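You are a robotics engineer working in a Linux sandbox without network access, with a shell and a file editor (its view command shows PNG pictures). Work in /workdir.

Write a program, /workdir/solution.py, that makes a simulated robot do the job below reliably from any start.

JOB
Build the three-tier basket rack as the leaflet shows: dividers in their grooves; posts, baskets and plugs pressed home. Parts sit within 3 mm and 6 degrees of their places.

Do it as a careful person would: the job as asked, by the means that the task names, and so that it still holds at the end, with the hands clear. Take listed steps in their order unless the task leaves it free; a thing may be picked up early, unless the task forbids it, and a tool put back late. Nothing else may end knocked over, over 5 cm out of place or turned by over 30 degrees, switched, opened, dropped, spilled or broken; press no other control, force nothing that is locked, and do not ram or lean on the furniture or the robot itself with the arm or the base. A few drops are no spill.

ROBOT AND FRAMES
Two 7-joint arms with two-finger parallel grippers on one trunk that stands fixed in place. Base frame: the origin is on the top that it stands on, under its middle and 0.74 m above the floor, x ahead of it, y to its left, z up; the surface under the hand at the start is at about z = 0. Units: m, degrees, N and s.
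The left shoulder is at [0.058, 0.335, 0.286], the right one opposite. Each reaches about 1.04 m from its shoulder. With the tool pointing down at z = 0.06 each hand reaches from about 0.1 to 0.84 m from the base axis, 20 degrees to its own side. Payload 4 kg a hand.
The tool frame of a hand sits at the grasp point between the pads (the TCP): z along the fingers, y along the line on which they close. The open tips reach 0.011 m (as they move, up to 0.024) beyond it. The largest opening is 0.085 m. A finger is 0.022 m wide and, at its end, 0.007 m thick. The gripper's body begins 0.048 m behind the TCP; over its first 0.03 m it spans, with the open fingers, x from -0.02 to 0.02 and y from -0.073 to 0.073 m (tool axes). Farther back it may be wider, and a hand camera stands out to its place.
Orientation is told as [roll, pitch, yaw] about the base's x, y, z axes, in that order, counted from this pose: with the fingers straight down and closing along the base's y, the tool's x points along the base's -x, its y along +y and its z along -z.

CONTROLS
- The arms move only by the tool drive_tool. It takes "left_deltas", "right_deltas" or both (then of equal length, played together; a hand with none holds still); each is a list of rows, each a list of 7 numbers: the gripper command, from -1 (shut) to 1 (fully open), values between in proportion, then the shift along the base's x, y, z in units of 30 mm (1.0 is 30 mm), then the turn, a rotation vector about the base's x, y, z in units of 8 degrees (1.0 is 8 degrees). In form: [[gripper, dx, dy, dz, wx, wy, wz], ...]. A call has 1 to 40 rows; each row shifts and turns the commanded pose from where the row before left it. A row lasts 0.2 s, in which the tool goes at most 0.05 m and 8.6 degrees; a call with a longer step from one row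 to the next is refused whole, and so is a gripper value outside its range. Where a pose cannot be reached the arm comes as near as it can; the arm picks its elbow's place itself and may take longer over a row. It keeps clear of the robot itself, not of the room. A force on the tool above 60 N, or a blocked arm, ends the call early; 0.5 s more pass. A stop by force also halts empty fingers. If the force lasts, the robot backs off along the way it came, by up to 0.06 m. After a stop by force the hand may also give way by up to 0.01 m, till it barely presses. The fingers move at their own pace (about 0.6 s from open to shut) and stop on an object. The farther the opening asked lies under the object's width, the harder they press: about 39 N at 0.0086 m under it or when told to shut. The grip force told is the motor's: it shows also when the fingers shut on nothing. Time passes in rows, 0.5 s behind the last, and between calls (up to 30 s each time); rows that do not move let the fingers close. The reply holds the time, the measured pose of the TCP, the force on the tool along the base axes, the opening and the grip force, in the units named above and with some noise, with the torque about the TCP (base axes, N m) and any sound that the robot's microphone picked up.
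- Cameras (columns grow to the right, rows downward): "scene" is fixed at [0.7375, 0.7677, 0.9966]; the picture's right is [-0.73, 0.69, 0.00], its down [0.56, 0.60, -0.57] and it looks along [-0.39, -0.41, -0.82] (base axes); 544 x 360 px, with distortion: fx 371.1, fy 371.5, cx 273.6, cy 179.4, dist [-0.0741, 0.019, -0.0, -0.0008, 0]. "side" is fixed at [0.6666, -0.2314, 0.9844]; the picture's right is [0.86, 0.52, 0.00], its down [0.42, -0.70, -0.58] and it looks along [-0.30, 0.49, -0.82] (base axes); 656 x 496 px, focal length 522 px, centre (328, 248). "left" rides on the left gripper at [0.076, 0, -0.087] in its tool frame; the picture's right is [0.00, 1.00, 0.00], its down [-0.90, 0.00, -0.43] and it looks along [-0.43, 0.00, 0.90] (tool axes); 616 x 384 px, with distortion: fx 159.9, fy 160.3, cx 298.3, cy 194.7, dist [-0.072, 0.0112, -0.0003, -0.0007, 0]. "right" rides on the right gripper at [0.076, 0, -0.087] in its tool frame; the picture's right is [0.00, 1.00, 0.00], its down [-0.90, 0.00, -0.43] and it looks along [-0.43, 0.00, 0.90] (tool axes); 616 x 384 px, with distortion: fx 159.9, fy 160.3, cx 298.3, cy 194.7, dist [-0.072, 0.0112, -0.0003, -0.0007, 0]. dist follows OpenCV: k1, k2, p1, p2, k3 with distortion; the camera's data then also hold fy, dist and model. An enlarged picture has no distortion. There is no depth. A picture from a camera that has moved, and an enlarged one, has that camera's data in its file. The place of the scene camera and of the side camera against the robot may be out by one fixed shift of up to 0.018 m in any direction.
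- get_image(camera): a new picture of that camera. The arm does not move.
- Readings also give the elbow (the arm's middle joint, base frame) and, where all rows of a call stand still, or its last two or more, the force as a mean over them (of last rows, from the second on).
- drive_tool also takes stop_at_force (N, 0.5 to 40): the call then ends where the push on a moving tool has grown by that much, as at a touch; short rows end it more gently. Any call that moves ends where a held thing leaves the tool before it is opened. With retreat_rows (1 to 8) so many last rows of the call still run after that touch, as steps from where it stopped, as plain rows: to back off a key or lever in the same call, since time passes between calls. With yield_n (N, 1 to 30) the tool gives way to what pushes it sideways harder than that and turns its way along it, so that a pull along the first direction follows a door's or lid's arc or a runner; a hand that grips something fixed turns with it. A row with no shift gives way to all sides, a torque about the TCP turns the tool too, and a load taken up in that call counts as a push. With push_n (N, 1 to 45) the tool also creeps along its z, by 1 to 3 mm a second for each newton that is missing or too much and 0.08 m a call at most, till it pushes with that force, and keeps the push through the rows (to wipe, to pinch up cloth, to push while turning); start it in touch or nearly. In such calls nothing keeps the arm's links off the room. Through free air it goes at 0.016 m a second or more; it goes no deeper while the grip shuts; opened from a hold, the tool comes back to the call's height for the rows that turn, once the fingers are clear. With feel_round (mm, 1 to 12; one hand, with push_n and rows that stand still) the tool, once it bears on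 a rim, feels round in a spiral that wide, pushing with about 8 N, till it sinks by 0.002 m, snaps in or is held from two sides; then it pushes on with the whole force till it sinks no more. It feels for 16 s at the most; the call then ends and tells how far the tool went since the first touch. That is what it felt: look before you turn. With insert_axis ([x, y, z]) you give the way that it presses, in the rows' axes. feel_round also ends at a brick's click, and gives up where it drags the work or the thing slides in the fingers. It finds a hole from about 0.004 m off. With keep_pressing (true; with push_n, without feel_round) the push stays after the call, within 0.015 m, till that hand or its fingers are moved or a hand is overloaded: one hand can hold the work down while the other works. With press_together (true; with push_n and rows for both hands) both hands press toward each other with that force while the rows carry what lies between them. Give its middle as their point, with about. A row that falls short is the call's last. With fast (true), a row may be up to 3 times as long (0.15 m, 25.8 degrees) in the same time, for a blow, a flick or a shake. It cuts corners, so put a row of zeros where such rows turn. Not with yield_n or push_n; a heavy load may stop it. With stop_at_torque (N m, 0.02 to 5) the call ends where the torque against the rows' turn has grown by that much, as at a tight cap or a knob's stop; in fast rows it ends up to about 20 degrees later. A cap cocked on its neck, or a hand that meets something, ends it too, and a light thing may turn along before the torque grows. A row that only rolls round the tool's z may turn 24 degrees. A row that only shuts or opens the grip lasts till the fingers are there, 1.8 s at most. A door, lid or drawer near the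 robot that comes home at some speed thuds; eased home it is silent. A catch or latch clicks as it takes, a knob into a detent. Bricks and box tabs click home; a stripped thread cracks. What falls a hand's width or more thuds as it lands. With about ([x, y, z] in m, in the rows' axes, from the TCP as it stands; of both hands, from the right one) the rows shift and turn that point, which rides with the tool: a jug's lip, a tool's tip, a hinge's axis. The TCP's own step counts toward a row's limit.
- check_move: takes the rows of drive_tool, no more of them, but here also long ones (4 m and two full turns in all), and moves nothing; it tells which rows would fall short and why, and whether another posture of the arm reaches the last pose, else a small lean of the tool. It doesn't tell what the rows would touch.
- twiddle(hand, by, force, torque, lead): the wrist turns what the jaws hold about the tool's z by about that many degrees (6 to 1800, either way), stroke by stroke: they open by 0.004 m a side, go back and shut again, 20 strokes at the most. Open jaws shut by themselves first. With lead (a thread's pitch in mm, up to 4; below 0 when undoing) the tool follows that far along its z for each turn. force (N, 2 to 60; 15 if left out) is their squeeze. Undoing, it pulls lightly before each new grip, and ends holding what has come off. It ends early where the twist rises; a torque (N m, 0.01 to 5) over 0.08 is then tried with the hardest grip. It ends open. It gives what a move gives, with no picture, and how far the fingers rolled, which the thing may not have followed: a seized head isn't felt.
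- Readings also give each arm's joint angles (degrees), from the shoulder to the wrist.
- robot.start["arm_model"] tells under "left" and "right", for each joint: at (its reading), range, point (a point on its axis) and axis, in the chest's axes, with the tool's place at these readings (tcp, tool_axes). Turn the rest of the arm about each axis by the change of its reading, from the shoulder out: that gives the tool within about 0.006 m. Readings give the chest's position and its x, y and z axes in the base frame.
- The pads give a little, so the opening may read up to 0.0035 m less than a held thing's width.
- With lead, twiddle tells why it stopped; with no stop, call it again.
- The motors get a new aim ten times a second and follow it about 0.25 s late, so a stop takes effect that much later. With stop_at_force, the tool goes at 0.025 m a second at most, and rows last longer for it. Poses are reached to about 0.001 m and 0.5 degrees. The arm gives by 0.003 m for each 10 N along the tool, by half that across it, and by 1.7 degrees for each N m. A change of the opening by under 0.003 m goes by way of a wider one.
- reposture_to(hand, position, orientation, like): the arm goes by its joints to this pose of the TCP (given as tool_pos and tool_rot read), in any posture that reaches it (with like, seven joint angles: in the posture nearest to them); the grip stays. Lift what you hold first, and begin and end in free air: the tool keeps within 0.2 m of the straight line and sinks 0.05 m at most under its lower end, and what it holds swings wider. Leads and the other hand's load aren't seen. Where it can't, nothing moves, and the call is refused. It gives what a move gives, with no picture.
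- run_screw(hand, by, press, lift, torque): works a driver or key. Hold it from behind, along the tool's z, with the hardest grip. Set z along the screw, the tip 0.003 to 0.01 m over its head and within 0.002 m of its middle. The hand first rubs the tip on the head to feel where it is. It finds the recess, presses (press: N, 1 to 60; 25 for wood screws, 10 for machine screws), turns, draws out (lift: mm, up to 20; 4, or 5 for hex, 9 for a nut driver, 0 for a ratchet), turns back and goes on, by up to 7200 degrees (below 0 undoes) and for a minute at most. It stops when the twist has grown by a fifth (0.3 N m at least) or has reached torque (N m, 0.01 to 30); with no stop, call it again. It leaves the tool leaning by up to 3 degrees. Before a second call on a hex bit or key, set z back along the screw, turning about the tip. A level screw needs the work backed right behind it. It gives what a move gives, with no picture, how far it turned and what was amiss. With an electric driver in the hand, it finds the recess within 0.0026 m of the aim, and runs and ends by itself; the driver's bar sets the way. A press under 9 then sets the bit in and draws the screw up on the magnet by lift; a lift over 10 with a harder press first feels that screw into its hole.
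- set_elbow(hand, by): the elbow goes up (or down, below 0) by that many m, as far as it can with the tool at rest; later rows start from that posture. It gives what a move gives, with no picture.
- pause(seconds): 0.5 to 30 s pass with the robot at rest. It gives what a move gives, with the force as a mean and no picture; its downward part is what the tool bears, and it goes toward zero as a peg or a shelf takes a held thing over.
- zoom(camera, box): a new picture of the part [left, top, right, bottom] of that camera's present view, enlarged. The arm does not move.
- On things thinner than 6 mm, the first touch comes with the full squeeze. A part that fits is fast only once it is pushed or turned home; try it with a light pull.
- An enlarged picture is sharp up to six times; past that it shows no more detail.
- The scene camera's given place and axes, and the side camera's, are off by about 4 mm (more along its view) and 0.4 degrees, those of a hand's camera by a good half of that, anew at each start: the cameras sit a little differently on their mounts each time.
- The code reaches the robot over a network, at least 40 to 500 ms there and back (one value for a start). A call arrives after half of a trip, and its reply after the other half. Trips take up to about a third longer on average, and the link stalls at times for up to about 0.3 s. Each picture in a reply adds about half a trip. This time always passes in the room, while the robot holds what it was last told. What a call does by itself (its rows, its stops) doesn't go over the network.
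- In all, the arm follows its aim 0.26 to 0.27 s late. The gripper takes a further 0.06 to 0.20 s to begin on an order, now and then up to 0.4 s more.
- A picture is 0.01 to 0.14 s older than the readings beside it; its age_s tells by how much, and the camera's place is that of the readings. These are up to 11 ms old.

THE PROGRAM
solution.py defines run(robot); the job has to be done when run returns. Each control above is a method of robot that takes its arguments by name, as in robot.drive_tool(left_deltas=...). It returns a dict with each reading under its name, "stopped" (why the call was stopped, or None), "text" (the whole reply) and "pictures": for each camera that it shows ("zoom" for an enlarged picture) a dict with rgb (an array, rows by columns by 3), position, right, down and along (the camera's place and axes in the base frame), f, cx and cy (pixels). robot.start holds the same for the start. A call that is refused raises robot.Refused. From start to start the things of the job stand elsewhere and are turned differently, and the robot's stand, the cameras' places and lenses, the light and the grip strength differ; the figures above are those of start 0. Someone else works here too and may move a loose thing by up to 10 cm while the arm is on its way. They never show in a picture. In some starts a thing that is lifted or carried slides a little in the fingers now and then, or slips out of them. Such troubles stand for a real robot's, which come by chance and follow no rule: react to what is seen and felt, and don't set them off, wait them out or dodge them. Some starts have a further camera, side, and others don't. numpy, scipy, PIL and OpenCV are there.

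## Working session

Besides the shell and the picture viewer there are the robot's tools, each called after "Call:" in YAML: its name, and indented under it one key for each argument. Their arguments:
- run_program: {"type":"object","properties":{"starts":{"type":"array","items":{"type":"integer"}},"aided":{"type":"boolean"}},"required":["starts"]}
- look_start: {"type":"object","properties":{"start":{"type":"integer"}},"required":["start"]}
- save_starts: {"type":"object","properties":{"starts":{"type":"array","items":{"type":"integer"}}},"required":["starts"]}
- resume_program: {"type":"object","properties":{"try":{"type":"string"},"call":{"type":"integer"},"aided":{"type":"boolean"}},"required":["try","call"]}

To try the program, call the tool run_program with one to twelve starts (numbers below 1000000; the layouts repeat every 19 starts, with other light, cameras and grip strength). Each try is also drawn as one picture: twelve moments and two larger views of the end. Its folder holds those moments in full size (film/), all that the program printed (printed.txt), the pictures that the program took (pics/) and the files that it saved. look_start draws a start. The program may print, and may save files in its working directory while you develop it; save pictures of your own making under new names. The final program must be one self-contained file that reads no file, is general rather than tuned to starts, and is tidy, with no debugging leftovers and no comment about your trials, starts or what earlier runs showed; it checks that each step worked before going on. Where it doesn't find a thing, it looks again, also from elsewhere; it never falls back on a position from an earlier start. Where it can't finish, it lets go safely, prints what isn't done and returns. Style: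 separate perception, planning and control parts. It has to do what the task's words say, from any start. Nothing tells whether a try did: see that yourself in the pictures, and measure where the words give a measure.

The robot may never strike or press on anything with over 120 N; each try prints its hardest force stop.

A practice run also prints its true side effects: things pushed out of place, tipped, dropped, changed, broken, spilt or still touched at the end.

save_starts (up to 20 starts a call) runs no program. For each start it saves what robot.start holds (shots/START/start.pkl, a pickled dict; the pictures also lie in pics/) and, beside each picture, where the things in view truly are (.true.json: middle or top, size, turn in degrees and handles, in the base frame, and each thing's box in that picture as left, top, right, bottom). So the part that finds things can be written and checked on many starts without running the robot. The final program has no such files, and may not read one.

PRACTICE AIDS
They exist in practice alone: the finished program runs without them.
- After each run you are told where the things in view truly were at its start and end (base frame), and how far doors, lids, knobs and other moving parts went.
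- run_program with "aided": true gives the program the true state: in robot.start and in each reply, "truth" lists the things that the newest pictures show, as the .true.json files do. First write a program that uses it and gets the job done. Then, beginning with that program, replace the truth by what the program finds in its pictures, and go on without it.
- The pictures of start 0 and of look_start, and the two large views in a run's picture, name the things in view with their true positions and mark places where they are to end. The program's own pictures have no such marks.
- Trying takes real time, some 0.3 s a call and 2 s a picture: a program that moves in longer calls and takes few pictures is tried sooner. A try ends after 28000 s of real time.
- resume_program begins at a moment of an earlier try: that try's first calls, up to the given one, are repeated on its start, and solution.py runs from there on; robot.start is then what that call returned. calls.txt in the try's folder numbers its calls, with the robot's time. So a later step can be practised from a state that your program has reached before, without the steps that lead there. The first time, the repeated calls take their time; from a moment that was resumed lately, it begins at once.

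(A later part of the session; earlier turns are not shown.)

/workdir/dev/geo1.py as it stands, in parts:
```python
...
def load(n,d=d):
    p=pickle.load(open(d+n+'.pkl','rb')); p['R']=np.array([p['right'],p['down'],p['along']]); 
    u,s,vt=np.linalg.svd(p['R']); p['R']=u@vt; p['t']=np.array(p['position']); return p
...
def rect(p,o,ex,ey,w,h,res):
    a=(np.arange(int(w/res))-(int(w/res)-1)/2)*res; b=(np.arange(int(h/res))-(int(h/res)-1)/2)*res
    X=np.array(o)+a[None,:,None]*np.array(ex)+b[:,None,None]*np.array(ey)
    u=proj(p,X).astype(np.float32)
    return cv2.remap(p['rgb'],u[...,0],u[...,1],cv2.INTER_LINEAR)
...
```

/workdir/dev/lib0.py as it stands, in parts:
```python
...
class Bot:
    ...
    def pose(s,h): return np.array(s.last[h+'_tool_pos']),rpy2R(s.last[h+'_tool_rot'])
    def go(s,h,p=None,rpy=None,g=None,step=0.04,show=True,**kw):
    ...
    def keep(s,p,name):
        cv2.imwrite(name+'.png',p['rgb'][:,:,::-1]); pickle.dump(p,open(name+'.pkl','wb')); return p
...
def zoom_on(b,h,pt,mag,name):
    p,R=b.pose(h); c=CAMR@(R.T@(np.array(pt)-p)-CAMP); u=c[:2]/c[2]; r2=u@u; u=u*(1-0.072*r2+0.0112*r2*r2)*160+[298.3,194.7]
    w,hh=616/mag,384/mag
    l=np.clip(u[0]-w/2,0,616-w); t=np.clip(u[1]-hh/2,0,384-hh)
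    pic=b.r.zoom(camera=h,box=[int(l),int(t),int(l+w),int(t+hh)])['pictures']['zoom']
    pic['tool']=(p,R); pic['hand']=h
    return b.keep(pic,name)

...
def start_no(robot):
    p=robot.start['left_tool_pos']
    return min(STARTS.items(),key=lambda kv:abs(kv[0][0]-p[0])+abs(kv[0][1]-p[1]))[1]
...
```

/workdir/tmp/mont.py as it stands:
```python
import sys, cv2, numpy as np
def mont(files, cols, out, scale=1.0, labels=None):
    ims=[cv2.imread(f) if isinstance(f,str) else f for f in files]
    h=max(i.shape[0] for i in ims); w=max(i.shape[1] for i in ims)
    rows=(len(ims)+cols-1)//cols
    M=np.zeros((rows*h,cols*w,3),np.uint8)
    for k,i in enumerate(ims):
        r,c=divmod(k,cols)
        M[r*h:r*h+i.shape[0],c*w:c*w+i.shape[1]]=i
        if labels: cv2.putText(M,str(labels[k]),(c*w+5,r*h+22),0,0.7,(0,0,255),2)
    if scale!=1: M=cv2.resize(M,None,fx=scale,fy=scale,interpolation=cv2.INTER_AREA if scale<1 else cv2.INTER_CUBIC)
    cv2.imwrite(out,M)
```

```bash
cd /workdir; cat > dev/lg <<'E'
#!/bin/bash
grep -v 'kw {}' runs/$1/log.txt | sed 's/ q \[.*\] stop/ stop/; s/ stop None//' | cut -c1-${2:-220}
E
cat > dev/mm <<'E'
#!/usr/bin/env python3
import sys,glob,os; sys.path.insert(0,'/workdir/tmp')
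from mont import mont
cols=int(sys.argv[1]); sc=float(sys.argv[2]); fs=[f for a in sys.argv[3:] for f in sorted(glob.glob(a))]
mont(fs,cols,'/workdir/tmp/m.png',scale=sc,labels=[os.path.basename(f)[:-4] for f in fs])
E
chmod +x dev/lg dev/mm; dev/lg 009_start3 | tail -n +3; dev/lg 009_start7 | tail -n +3; dev/mm 4 0.75 runs/009_start5/p[1-6].png runs/009_start3/d[0235].png runs/009_start7/b[013456].png
```

```text
4.5 left aim [0.385 0.55  0.09 ] [0.3856, 0.5503, 0.0886] [0.0, 0.1, -0.2] F [0.0, -0.1, 1.0] T [0.02, -0.01, 0.03] w 0.0217 0.0
5.7 left aim [0.385 0.55  0.061] [0.3839, 0.5499, 0.062] [0.0, 0.0, -0.2] F [0.8, 0.4, 0.2] T [-0.02, 0.0, 0.01] w 0.0217 0.0
6.9 left aim None [0.3839, 0.55, 0.062] [0.0, 0.0, -0.2] F [0.2, -0.1, 0.1] T [0.01, 0.01, -0.02] w 0.0025 31.5
8.3 left aim [0.385 0.55  0.075] [0.3853, 0.549, 0.0755] [0.2, 0.0, -0.1] F [-0.2, 1.4, 0.7] T [0.11, 0.03, 0.01] w 0.0025 31.3
9.7 left aim [0.385 0.55  0.2  ] [0.3872, 0.5483, 0.2007] [0.0, 0.0, -0.2] F [0.0, 0.0, -1.0] T [-0.01, 0.03, 0.01] w 0.0025 31.1
truth [([0.389, 0.548, 0.175], 90.0, 0, [0.151, 0.2]), ([0.385, 0.595, 0.037], 90.0, 0, [0.012, 0.061]), ([0.385, 0.64, 0.037], 90.0, 0, [0.012, 0.061]), ([0.385, 0.685, 0.037], 90.0, 0, [0.012, 0.061])]
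11.5 left aim [0.385 0.4   0.2  ] [0.381, 0.4023, 0.2007] [-0.1, 0.0, -0.2] F [0.1, 0.0, -0.7] T [-0.01, 0.01, 0.02] w 0.0025 31.0
13.8 right aim [0.385 0.15  0.16 ] [0.3884, 0.1548, 0.1616] [-0.2, 0.0, 0.0] F [0.0, 0.3, -0.3] T [-0.04, 0.04, -0.01] w 0.0852 0.0
16.7 right aim [ 0.36 -0.1   0.3 ] [0.357, -0.1034, 0.2984] [0.1, 0.0, -0.1] F [0.1, -0.4, -0.4] T [0.02, 0.02, -0.03] w 0.0852 0.1
21.9 left aim [0.3  0.34 0.2 ] [0.302, 0.3395, 0.1995] [-0.2, -20.2, -178.7] F [0.1, -0.5, 0.3] T [0.0, -0.02, 0.03] w 0.0025 30.7
22.9 left aim [0.25 0.34 0.17] [0.2502, 0.3428, 0.1696] [-0.1, -19.7, -179.2] F [0.3, 0.0, 0.0] T [0.01, -0.04, 0.01] w 0.0025 31.4
7.6 right aim [ 0.147 -0.005  0.09 ] [0.148, -0.0058, 0.0886] [0.1, -0.3, -90.1] F [0.3, -0.1, -1.2] T [0.05, -0.03, 0.04] w 0.0424 0.1
9.1 right aim [ 0.147 -0.005  0.05 ] [0.1463, -0.0037, 0.052] [0.2, -0.1, -90.1] F [0.1, 0.3, -0.6] T [0.01, -0.02, -0.02] w 0.0424 0.0
10.8 right aim None [0.1465, -0.0036, 0.0524] [0.3, -0.1, -90.1] F [1.1, -0.5, 0.7] T [0.04, 0.13, 0.01] w 0.0245 38.8
12.4 right aim [ 0.147 -0.005  0.06 ] [0.1468, -0.0046, 0.0602] [0.1, 0.0, -90.1] F [-0.5, 0.9, -0.2] T [-0.01, 0.09, 0.02] w 0.0245 38.9
13.9 right aim [ 0.147 -0.005  0.22 ] [0.1484, -0.0068, 0.219] [0.1, 0.0, -90.1] F [0.0, -0.4, -1.1] T [0.02, 0.04, 0.03] w 0.0245 38.9
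15.6 right aim None [0.1482, -0.0066, 0.2185] [0.1, -0.1, -90.1] F [0.1, -0.7, -1.4] T [0.02, 0.08, 0.01] w 0.0245 38.6
truth [([0.213, -0.008, 0.202], 90.0, 0, [0.177, 0.226])]
18.4 right aim [0.3  0.   0.35] [0.2978, 0.0028, 0.3504] [0.0, -0.1, -90.1] F [1.3, 0.3, -0.5] T [-0.04, 0.06, -0.02] w 0.0245 38.3
20.9 right aim [0.35 0.05 0.35] [0.3506, 0.0489, 0.3505] [70.1, 0.0, -89.9] F [-0.4, 0.2, -1.6] T [0.01, 0.02, 0.0] w 0.0245 38.6
truth [([0.389, 0.047, 0.406], 90.0, 69, [0.324, 0.487])]
23.9 left aim [0.42 0.36 0.24] [0.421, 0.3589, 0.2382] [0.0, 0.2, -89.9] F [0.8, -0.7, -0.7] T [0.01, -0.02, 0.01] w 0.0851 0.0
```

View /workdir/tmp/m.png

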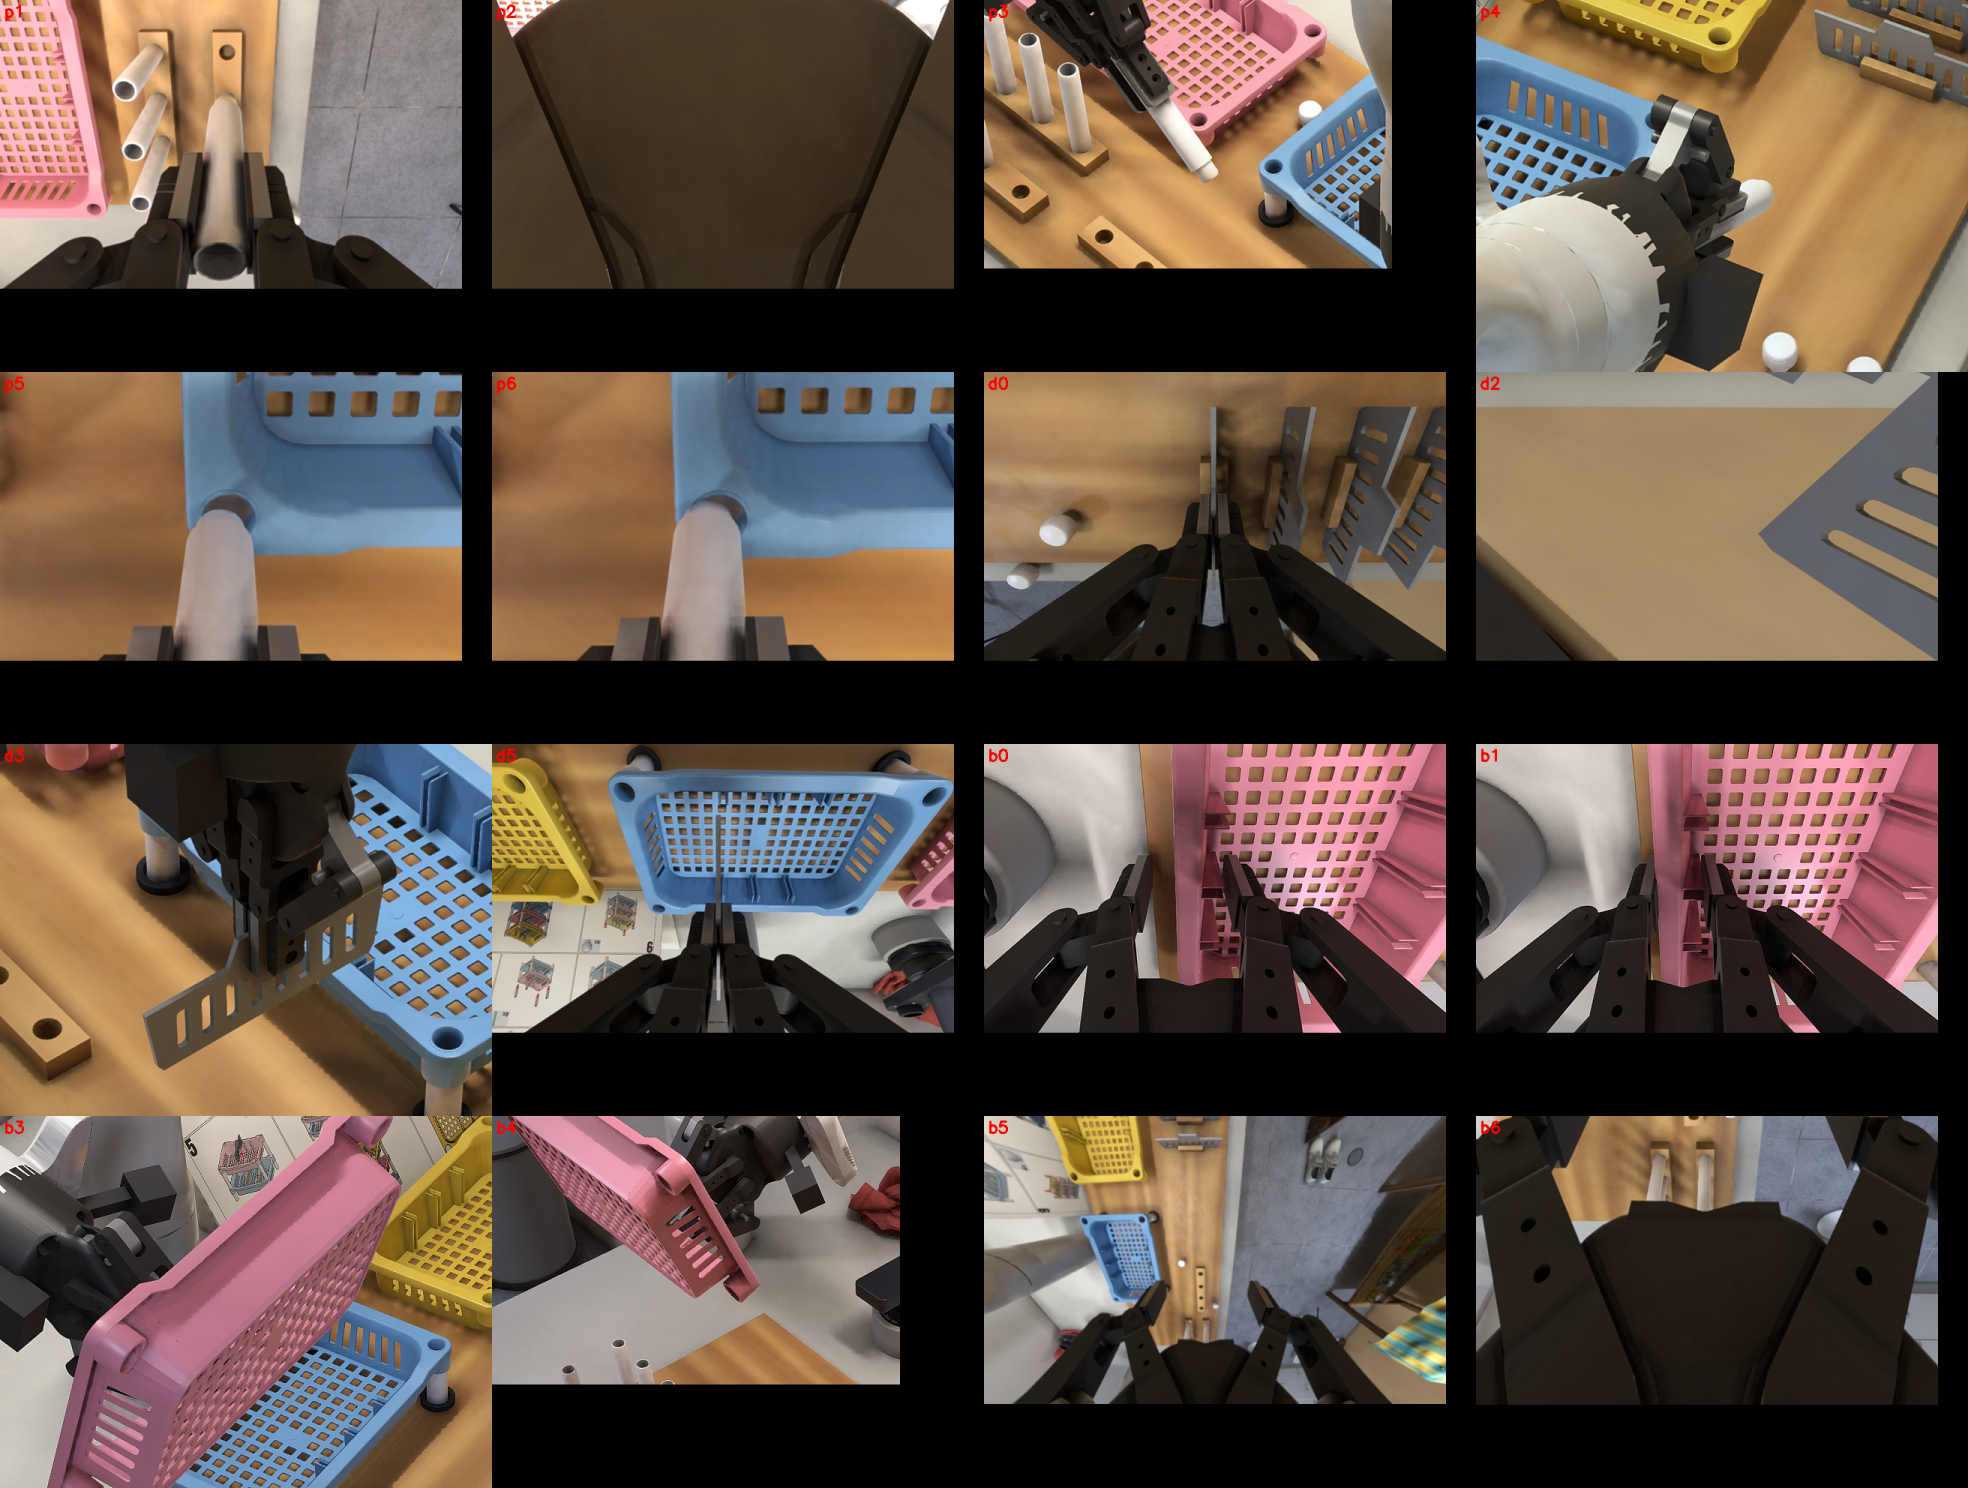

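```bash
cd /workdir
dev/mm 2 1.45 runs/009_start5/p3.png runs/009_start3/d3.png runs/009_start7/b[34].png
```

```text
(no output)
```

View /workdir/tmp/m.png

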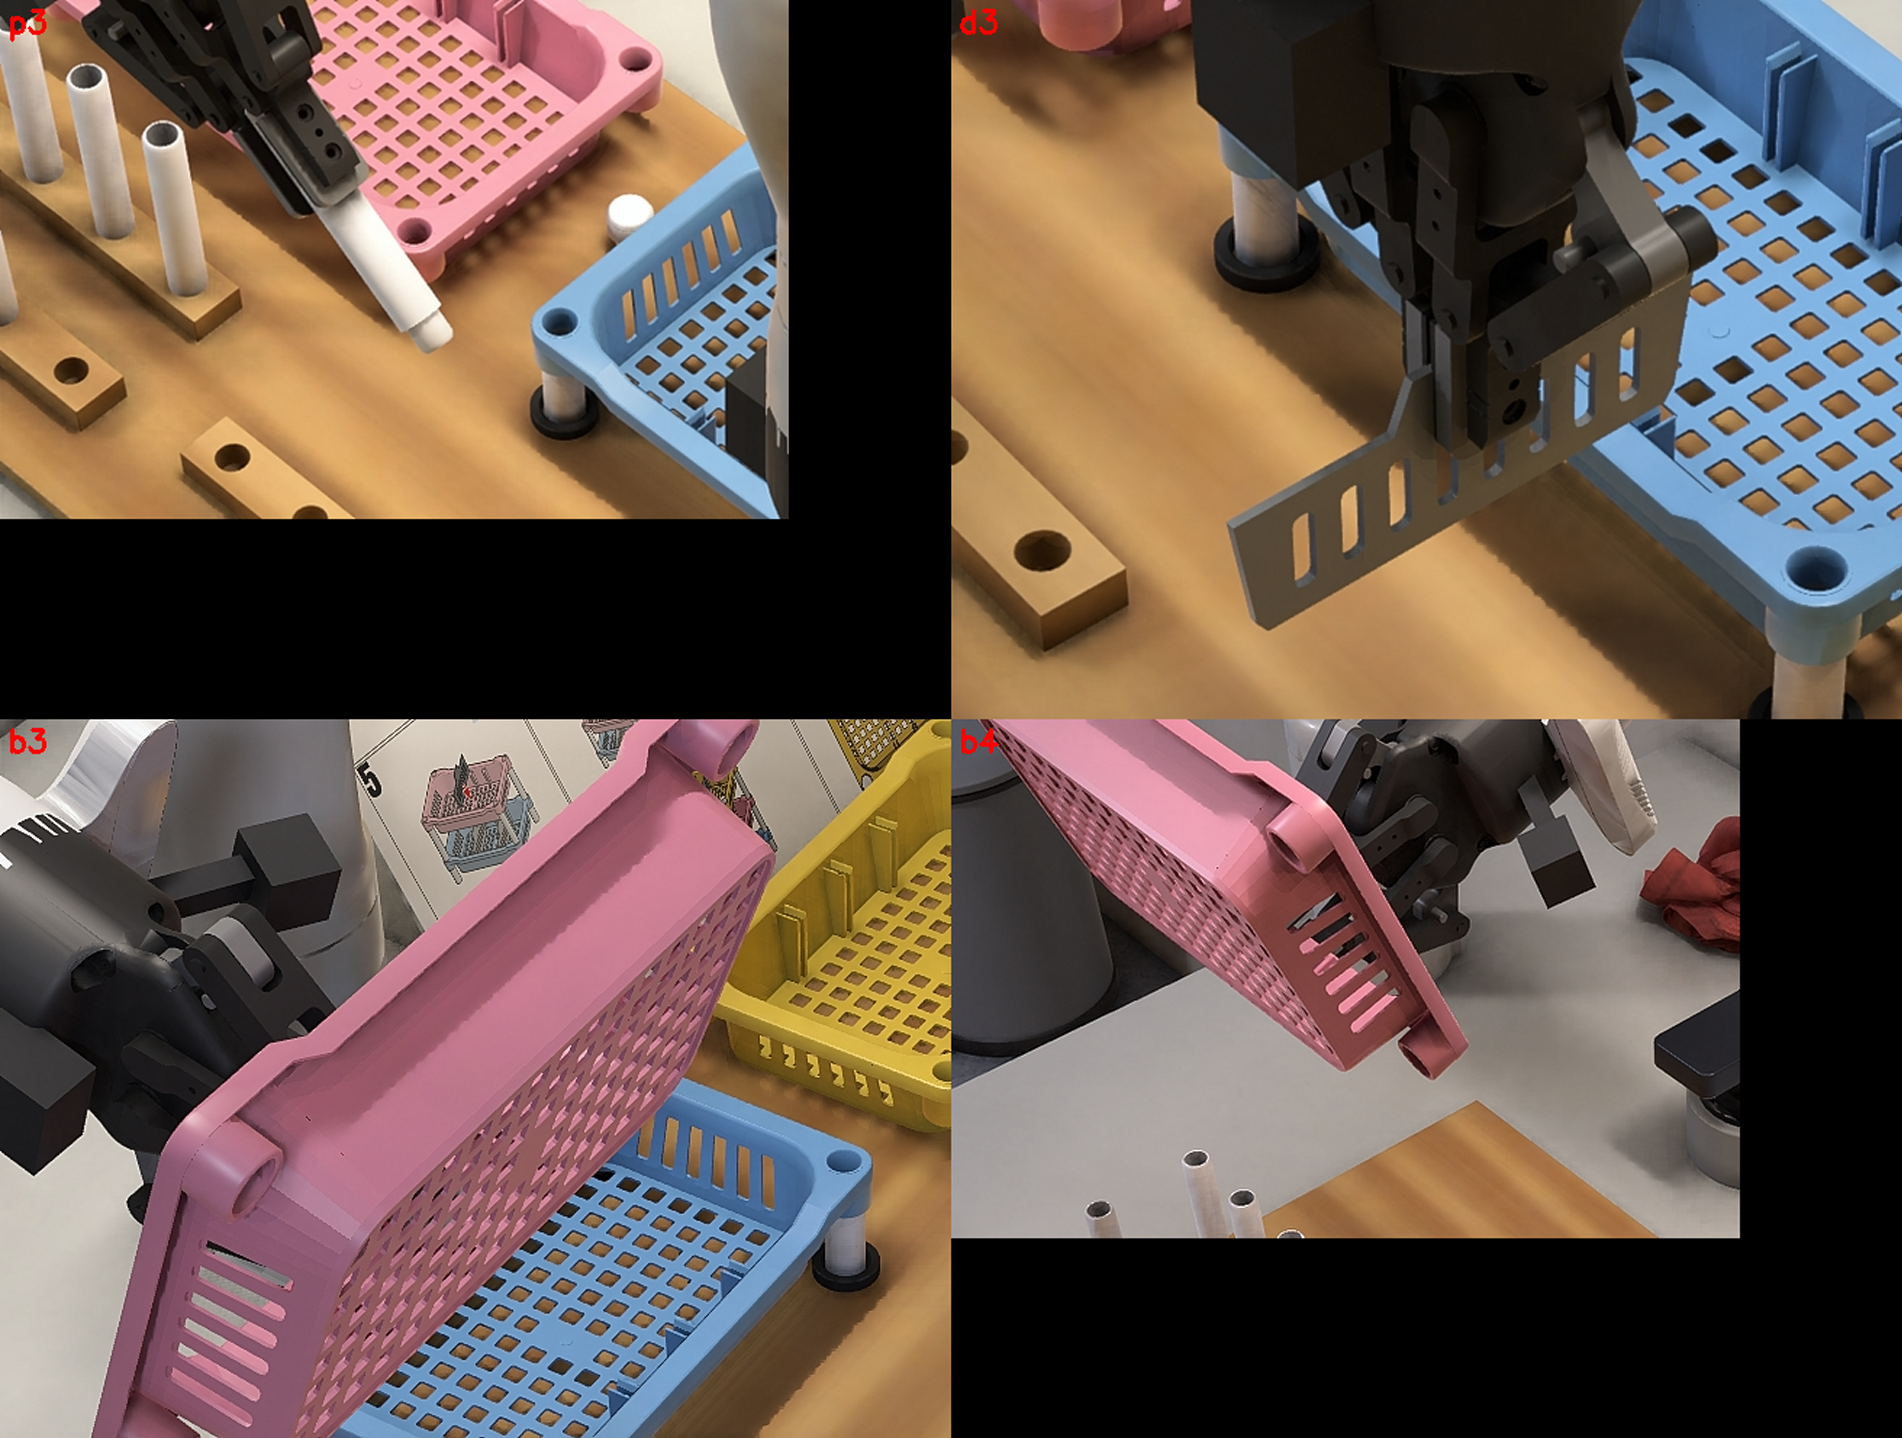

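```bash
cd /workdir; cat > dev/s1.py <<'E'
def zz(b,h,pt,mag,name):
    p=zoom_on(b,h,pt,mag,name); p['left']=b.pose('left'); p['ql']=b.last['left_joint angles']; p['qr']=b.last['right_joint angles']; b.keep(p,name)
def hand(b):
    b.go('right',[0.45,0.05,0.37],[90,0,0])
    b.go('left',[0.374,0.42,0.25],[0,0,-180+1e-3],g=1); zz(b,'right',[0.374,0.42,0.37],2,'h0')
    b.go('left',[0.374,0.42,0.30],[0,0,-90],g=1); zz(b,'right',[0.374,0.42,0.35],4,'h1')
    b.go('left',g=0); zz(b,'right',[0.374,0.42,0.35],4,'h2')
    b.go('left',g=-1);b.go('left',g=-1); zz(b,'right',[0.374,0.42,0.35],4,'h3')
    b.go('right',[0.25,0.05,0.3],[90,0,0]); zz(b,'right',[0.06,0.33,0.28],2,'h4')
    b.go('right',[0.33,-0.15,0.3],[0,0,0]);b.go('right',[0.3,-0.1,0.3],[0,0,-90]);b.go('right',[0.25,0.0,0.25],[0,-50,-179]); zz(b,'right',[0,0,0.2],1.3,'h5')
    b.go('right',[0.22,-0.15,0.25],[0,-50,-210]); zz(b,'right',[0,0,0.2],1.3,'h6')
def div(b):
    b.go('right',[0.36,-0.1,0.30])
    b.go('left',[0.385,0.50,0.2],[0,0,-90]); b.go('left',[0.385,0.45,0.2],[0,0,-180]);b.go('left',[0.385,0.45,0.15],[0,0,-270]); b.go('left',[0.385,0.46,0.10],[0,-45,-270]); zz(b,'left',[0.385,0.55,0.04],3,'v0')
    b.go('left',[0.30,0.30,0.25],[0,0,-270]);b.go('left',[0.25,0.30,0.17],[0,-25,-180]); 
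    zz(b,'left',[0.218,0.30,0.05],2,'v1'); zz(b,'left',[0.16,0.30,0.05],6,'v2'); zz(b,'left',[0.275,0.30,0.05],6,'v3')
    b.go('left',[0.25,0.30,0.17],[0,0,-270]); zz(b,'left',[0.218,0.30,0.05],2,'v4');zz(b,'left',[0.16,0.30,0.05],6,'v5')
    b.go('left',[0.3,0.28,0.13],[0,-45,-270]); zz(b,'left',[0.218,0.30,0.05],2,'v6')
def run(robot):
    b=Bot(robot)
    {0:hand,3:div}[start_no(robot)](b)
E
cat dev/lib0.py dev/kin_only.py dev/s1.py > solution.py
```

```text
(no output)
```

Call:
run_program:
  starts: [0,3]
  aided: true

```text
start 0: the program ran to its end; ended at 29 s after 18 calls; force stops 0; side effects: none; picture: runs/010_start0/film.png
truly, at the start (base frame, m): grey divider middle [0.385, 0.55, 0.037], turned 90.0 degrees; grey divider middle [0.385, 0.595, 0.037], turned 90.0 degrees; grey divider middle [0.385, 0.64, 0.037], turned 90.0 degrees; grey divider middle [0.385, 0.685, 0.037], turned 90.0 degrees; pink basket middle [0.192, -0.032, 0.036], turned 68.0 degrees; yellow basket middle [0.218, 0.605, 0.036], turned 90.0 degrees; short post middle [0.415, -0.105, 0.067], turned 90.0 degrees; short post middle [0.415, -0.059, 0.067], turned 90.0 degrees; short post middle [0.415, -0.013, 0.067], turned 90.0 degrees; short post middle [0.415, 0.033, 0.067], turned 90.0 degrees; short post middle [0.35, -0.105, 0.067], turned 90.0 degrees; short post middle [0.35, -0.059, 0.067], turned 90.0 degrees; short post middle [0.35, -0.013, 0.067], turned 90.0 degrees; short post middle [0.35, 0.033, 0.067], turned 90.0 degrees; domed plug middle [0.343, 0.125, 0.024], turned -44.0 degrees; domed plug middle [0.484, 0.213, 0.012], turned 135.0 degrees
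truly, at the end (base frame, m): grey divider middle [0.385, 0.55, 0.037], turned 90.0 degrees; grey divider middle [0.385, 0.595, 0.037], turned 90.0 degrees; grey divider middle [0.385, 0.64, 0.037], turned 90.0 degrees; grey divider middle [0.385, 0.685, 0.037], turned 90.0 degrees; pink basket middle [0.192, -0.032, 0.036], turned 68.0 degrees; yellow basket middle [0.218, 0.605, 0.036], turned 90.0 degrees; short post middle [0.415, -0.105, 0.067], turned 90.0 degrees; short post middle [0.415, -0.059, 0.067], turned 90.0 degrees; short post middle [0.415, -0.013, 0.067], turned 90.0 degrees; short post middle [0.415, 0.033, 0.067], turned 90.0 degrees; short post middle [0.35, -0.105, 0.067], turned 90.0 degrees; short post middle [0.35, -0.059, 0.067], turned 90.0 degrees; short post middle [0.35, -0.013, 0.067], turned 90.0 degrees; short post middle [0.35, 0.033, 0.067], turned 90.0 degrees; domed plug middle [0.343, 0.125, 0.024], turned -44.0 degrees; domed plug middle [0.484, 0.213, 0.012], turned 135.0 degrees

start 3: the program ran to its end; ended at 24 s after 16 calls; force stops 0; side effects: none; picture: runs/010_start3/film.png
truly, at the start (base frame, m): grey divider middle [0.385, 0.55, 0.037], turned 90.0 degrees; grey divider middle [0.385, 0.595, 0.037], turned 90.0 degrees; grey divider middle [0.385, 0.64, 0.037], turned 90.0 degrees; grey divider middle [0.385, 0.685, 0.037], turned 90.0 degrees; pink basket middle [0.218, -0.005, 0.036], turned 90.0 degrees; yellow basket middle [0.218, 0.605, 0.036], turned 90.0 degrees; short post middle [0.415, -0.105, 0.067], turned 90.0 degrees; short post middle [0.415, -0.059, 0.067], turned 90.0 degrees; short post middle [0.415, -0.013, 0.067], turned 90.0 degrees; short post middle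 [0.415, 0.033, 0.067], turned 90.0 degrees; short post middle [0.35, -0.105, 0.067], turned 90.0 degrees; short post middle [0.35, -0.059, 0.067], turned 90.0 degrees; short post middle [0.35, -0.013, 0.067], turned 90.0 degrees; short post middle [0.35, 0.033, 0.067], turned 90.0 degrees; domed plug middle [0.411, 0.44, 0.024], turned -37.0 degrees; domed plug middle [0.459, 0.082, 0.024], turned 163.0 degrees
truly, at the end (base frame, m): grey divider middle [0.385, 0.55, 0.037], turned 90.0 degrees; grey divider middle [0.385, 0.595, 0.037], turned 90.0 degrees; grey divider middle [0.385, 0.64, 0.037], turned 90.0 degrees; grey divider middle [0.385, 0.685, 0.037], turned 90.0 degrees; pink basket middle [0.218, -0.005, 0.036], turned 90.0 degrees; yellow basket middle [0.218, 0.605, 0.036], turned 90.0 degrees; short post middle [0.415, -0.105, 0.067], turned 90.0 degrees; short post middle [0.415, -0.059, 0.067], turned 90.0 degrees; short post middle [0.415, -0.013, 0.067], turned 90.0 degrees; short post middle [0.415, 0.033, 0.067], turned 90.0 degrees; short post middle [0.35, -0.105, 0.067], turned 90.0 degrees; short post middle [0.35, -0.059, 0.067], turned 90.0 degrees; short post middle [0.35, -0.013, 0.067], turned 90.0 degrees; short post middle [0.35, 0.033, 0.067], turned 90.0 degrees; domed plug middle [0.411, 0.44, 0.024], turned -37.0 degrees; domed plug middle [0.459, 0.082, 0.024], turned 163.0 degrees
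```

```bash
cd /workdir; grep -h '>>' runs/010*/log.txt | cut -c1-200; cat > dev/geo4.py <<'E'
import sys; sys.path.insert(0,'dev'); sys.path.insert(0,'tmp')
from geo1 import *
from mont import mont
def gridded(p,o,ex,ey,w,h,res,step=0.02):
    im=rect(p,o,ex,ey,w,h,res)[:,:,::-1].copy(); im=(255*(im/255.)**0.6).astype(np.uint8); H,W=im.shape[:2]
    for k in range(-20,21):
        x=int(round((W-1)/2+k*step/res)); y=int(round((H-1)/2+k*step/res)); c=(0,0,255) if k==0 else (0,255,0)
        o=im.copy(); cv2.line(o,(x,0),(x,H),c,1); cv2.line(o,(0,y),(W,y),c,1); im=cv2.addWeighted(im,0.6,o,0.4,0)
    return im
if __name__=='__main__':
    d='runs/010_start0/'; ims=[]
    p=load('h0',d); t,R=p['left']; ims.append(gridded(p,t-0.12*R[:,2],R[:,0],R[:,2],0.3,0.3,0.0005))
    for n in ('h1','h2','h3'):
        p=load(n,d); t,R=p['left']; ims.append(gridded(p,t-0.04*R[:,2],R[:,1],R[:,2],0.18,0.18,0.0003,0.01))
    ims+= [load('h4',d)['rgb'][:,:,::-1],load('h5',d)['rgb'][:,:,::-1]]
    mont(ims,3,'tmp/m.png')
E
python3 dev/geo4.py
```

```text
    >> right hand out of reach, approached as far as the arm can: row 6 (row 6: joint 4 at its end (1 is at the shoulder); short by 0.035 m and 0.0 degrees)
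```

View /workdir/tmp/m.png

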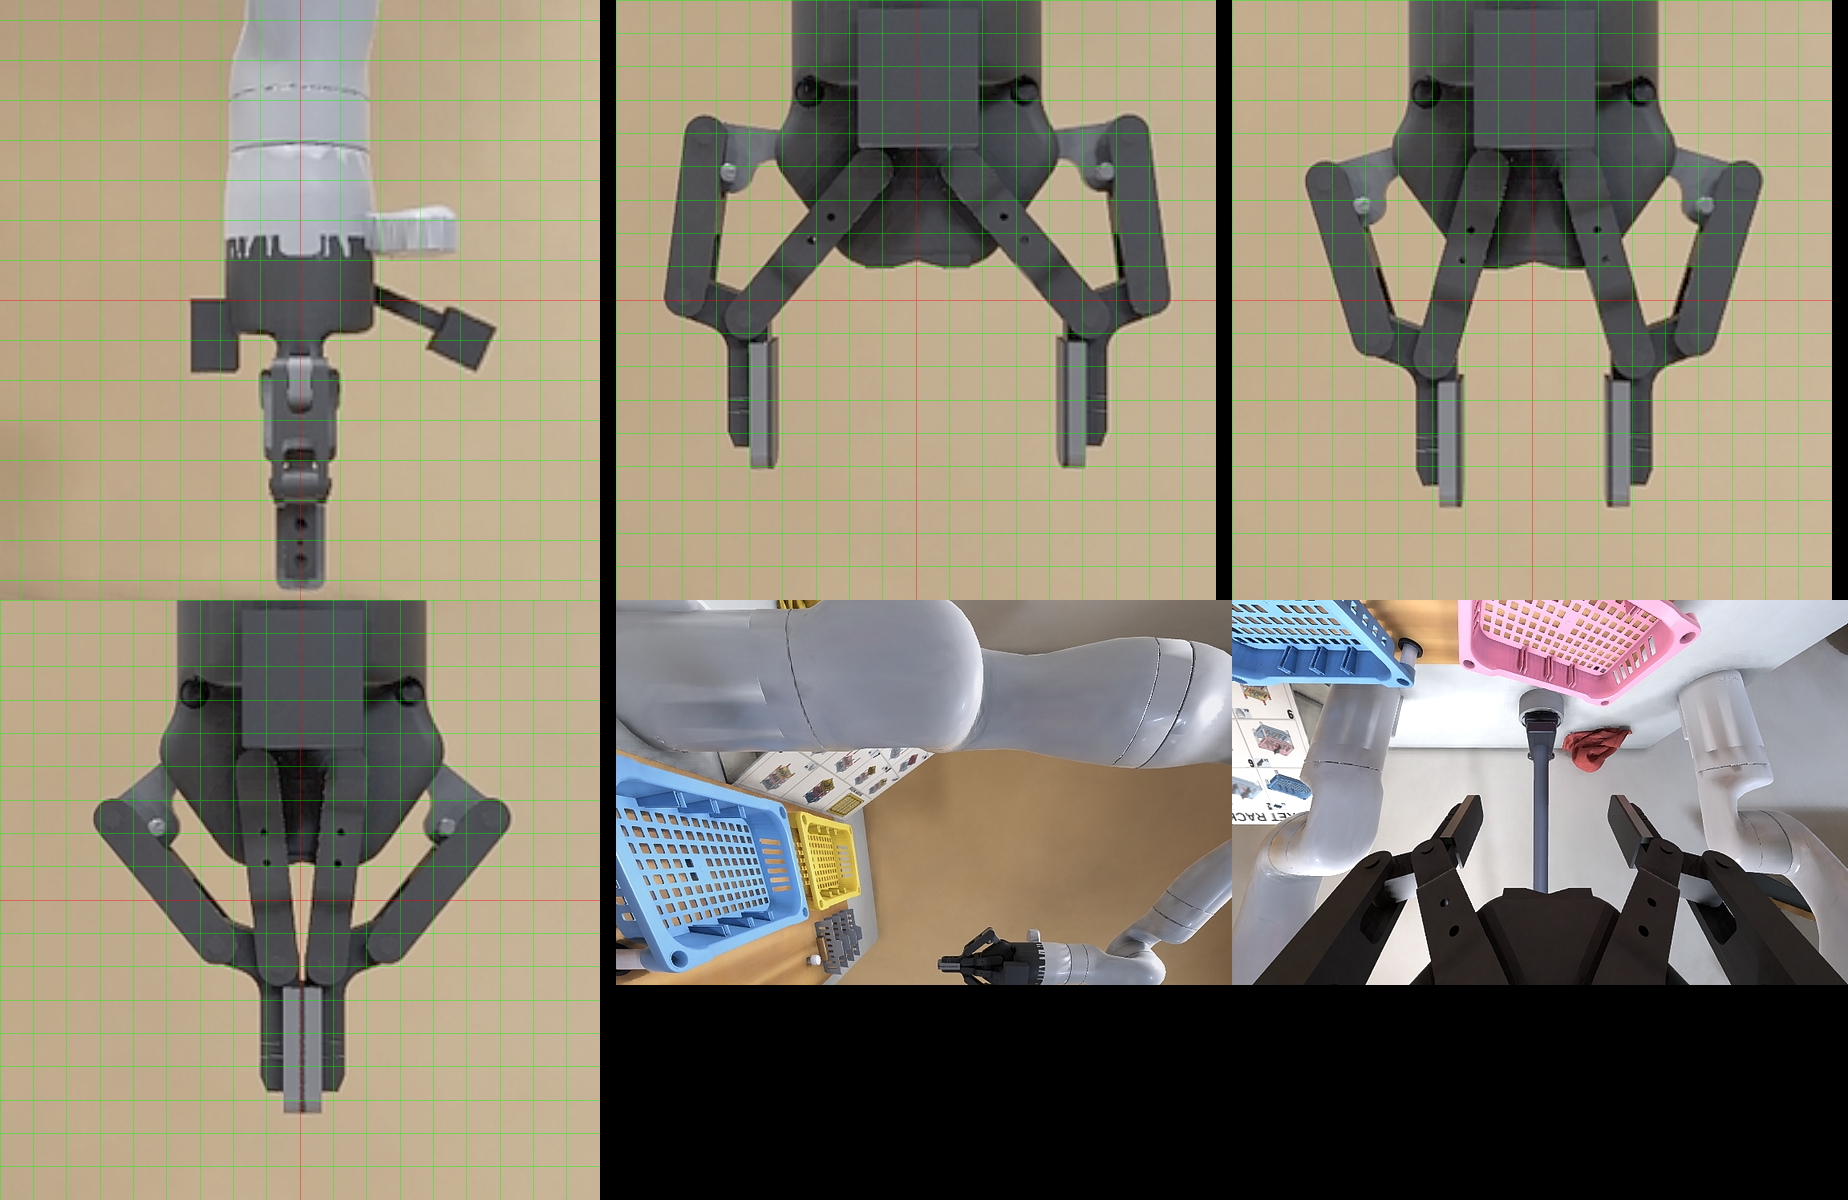

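```bash
cd /workdir
cat > dev/geo5.py <<'E'
import sys; sys.path.insert(0,'dev'); sys.path.insert(0,'tmp')
from geo4 import *
d='runs/010_start3/'; ims=[]
ims.append(gridded(load('v0',d),[0.385,0.549,0.04],[1,0,0],[0,0,-1],0.14,0.08,0.00016,0.01))
ims.append(gridded(load('v6',d),[0.218,0.26,0.05],[1,0,0],[0,0,-1],0.17,0.08,0.0002,0.01))
ims.append(gridded(load('v2',d),[0.164,0.30,0.05],[0,1,0],[0,0,-1],0.11,0.06,0.000125,0.01))
ims.append(gridded(load('v3',d),[0.275,0.30,0.058],[0,1,0],[1,0,0],0.11,0.06,0.000125,0.01))
ims.append(gridded(load('v4',d),[0.218,0.30,0.072],[0,1,0],[1,0,0],0.26,0.17,0.0003,0.02))
ims.append(load('v5',d)['rgb'][:,:,::-1])
mont(ims,2,'tmp/m.png')
E
python3 dev/geo5.py
```

```text
(no output)
```

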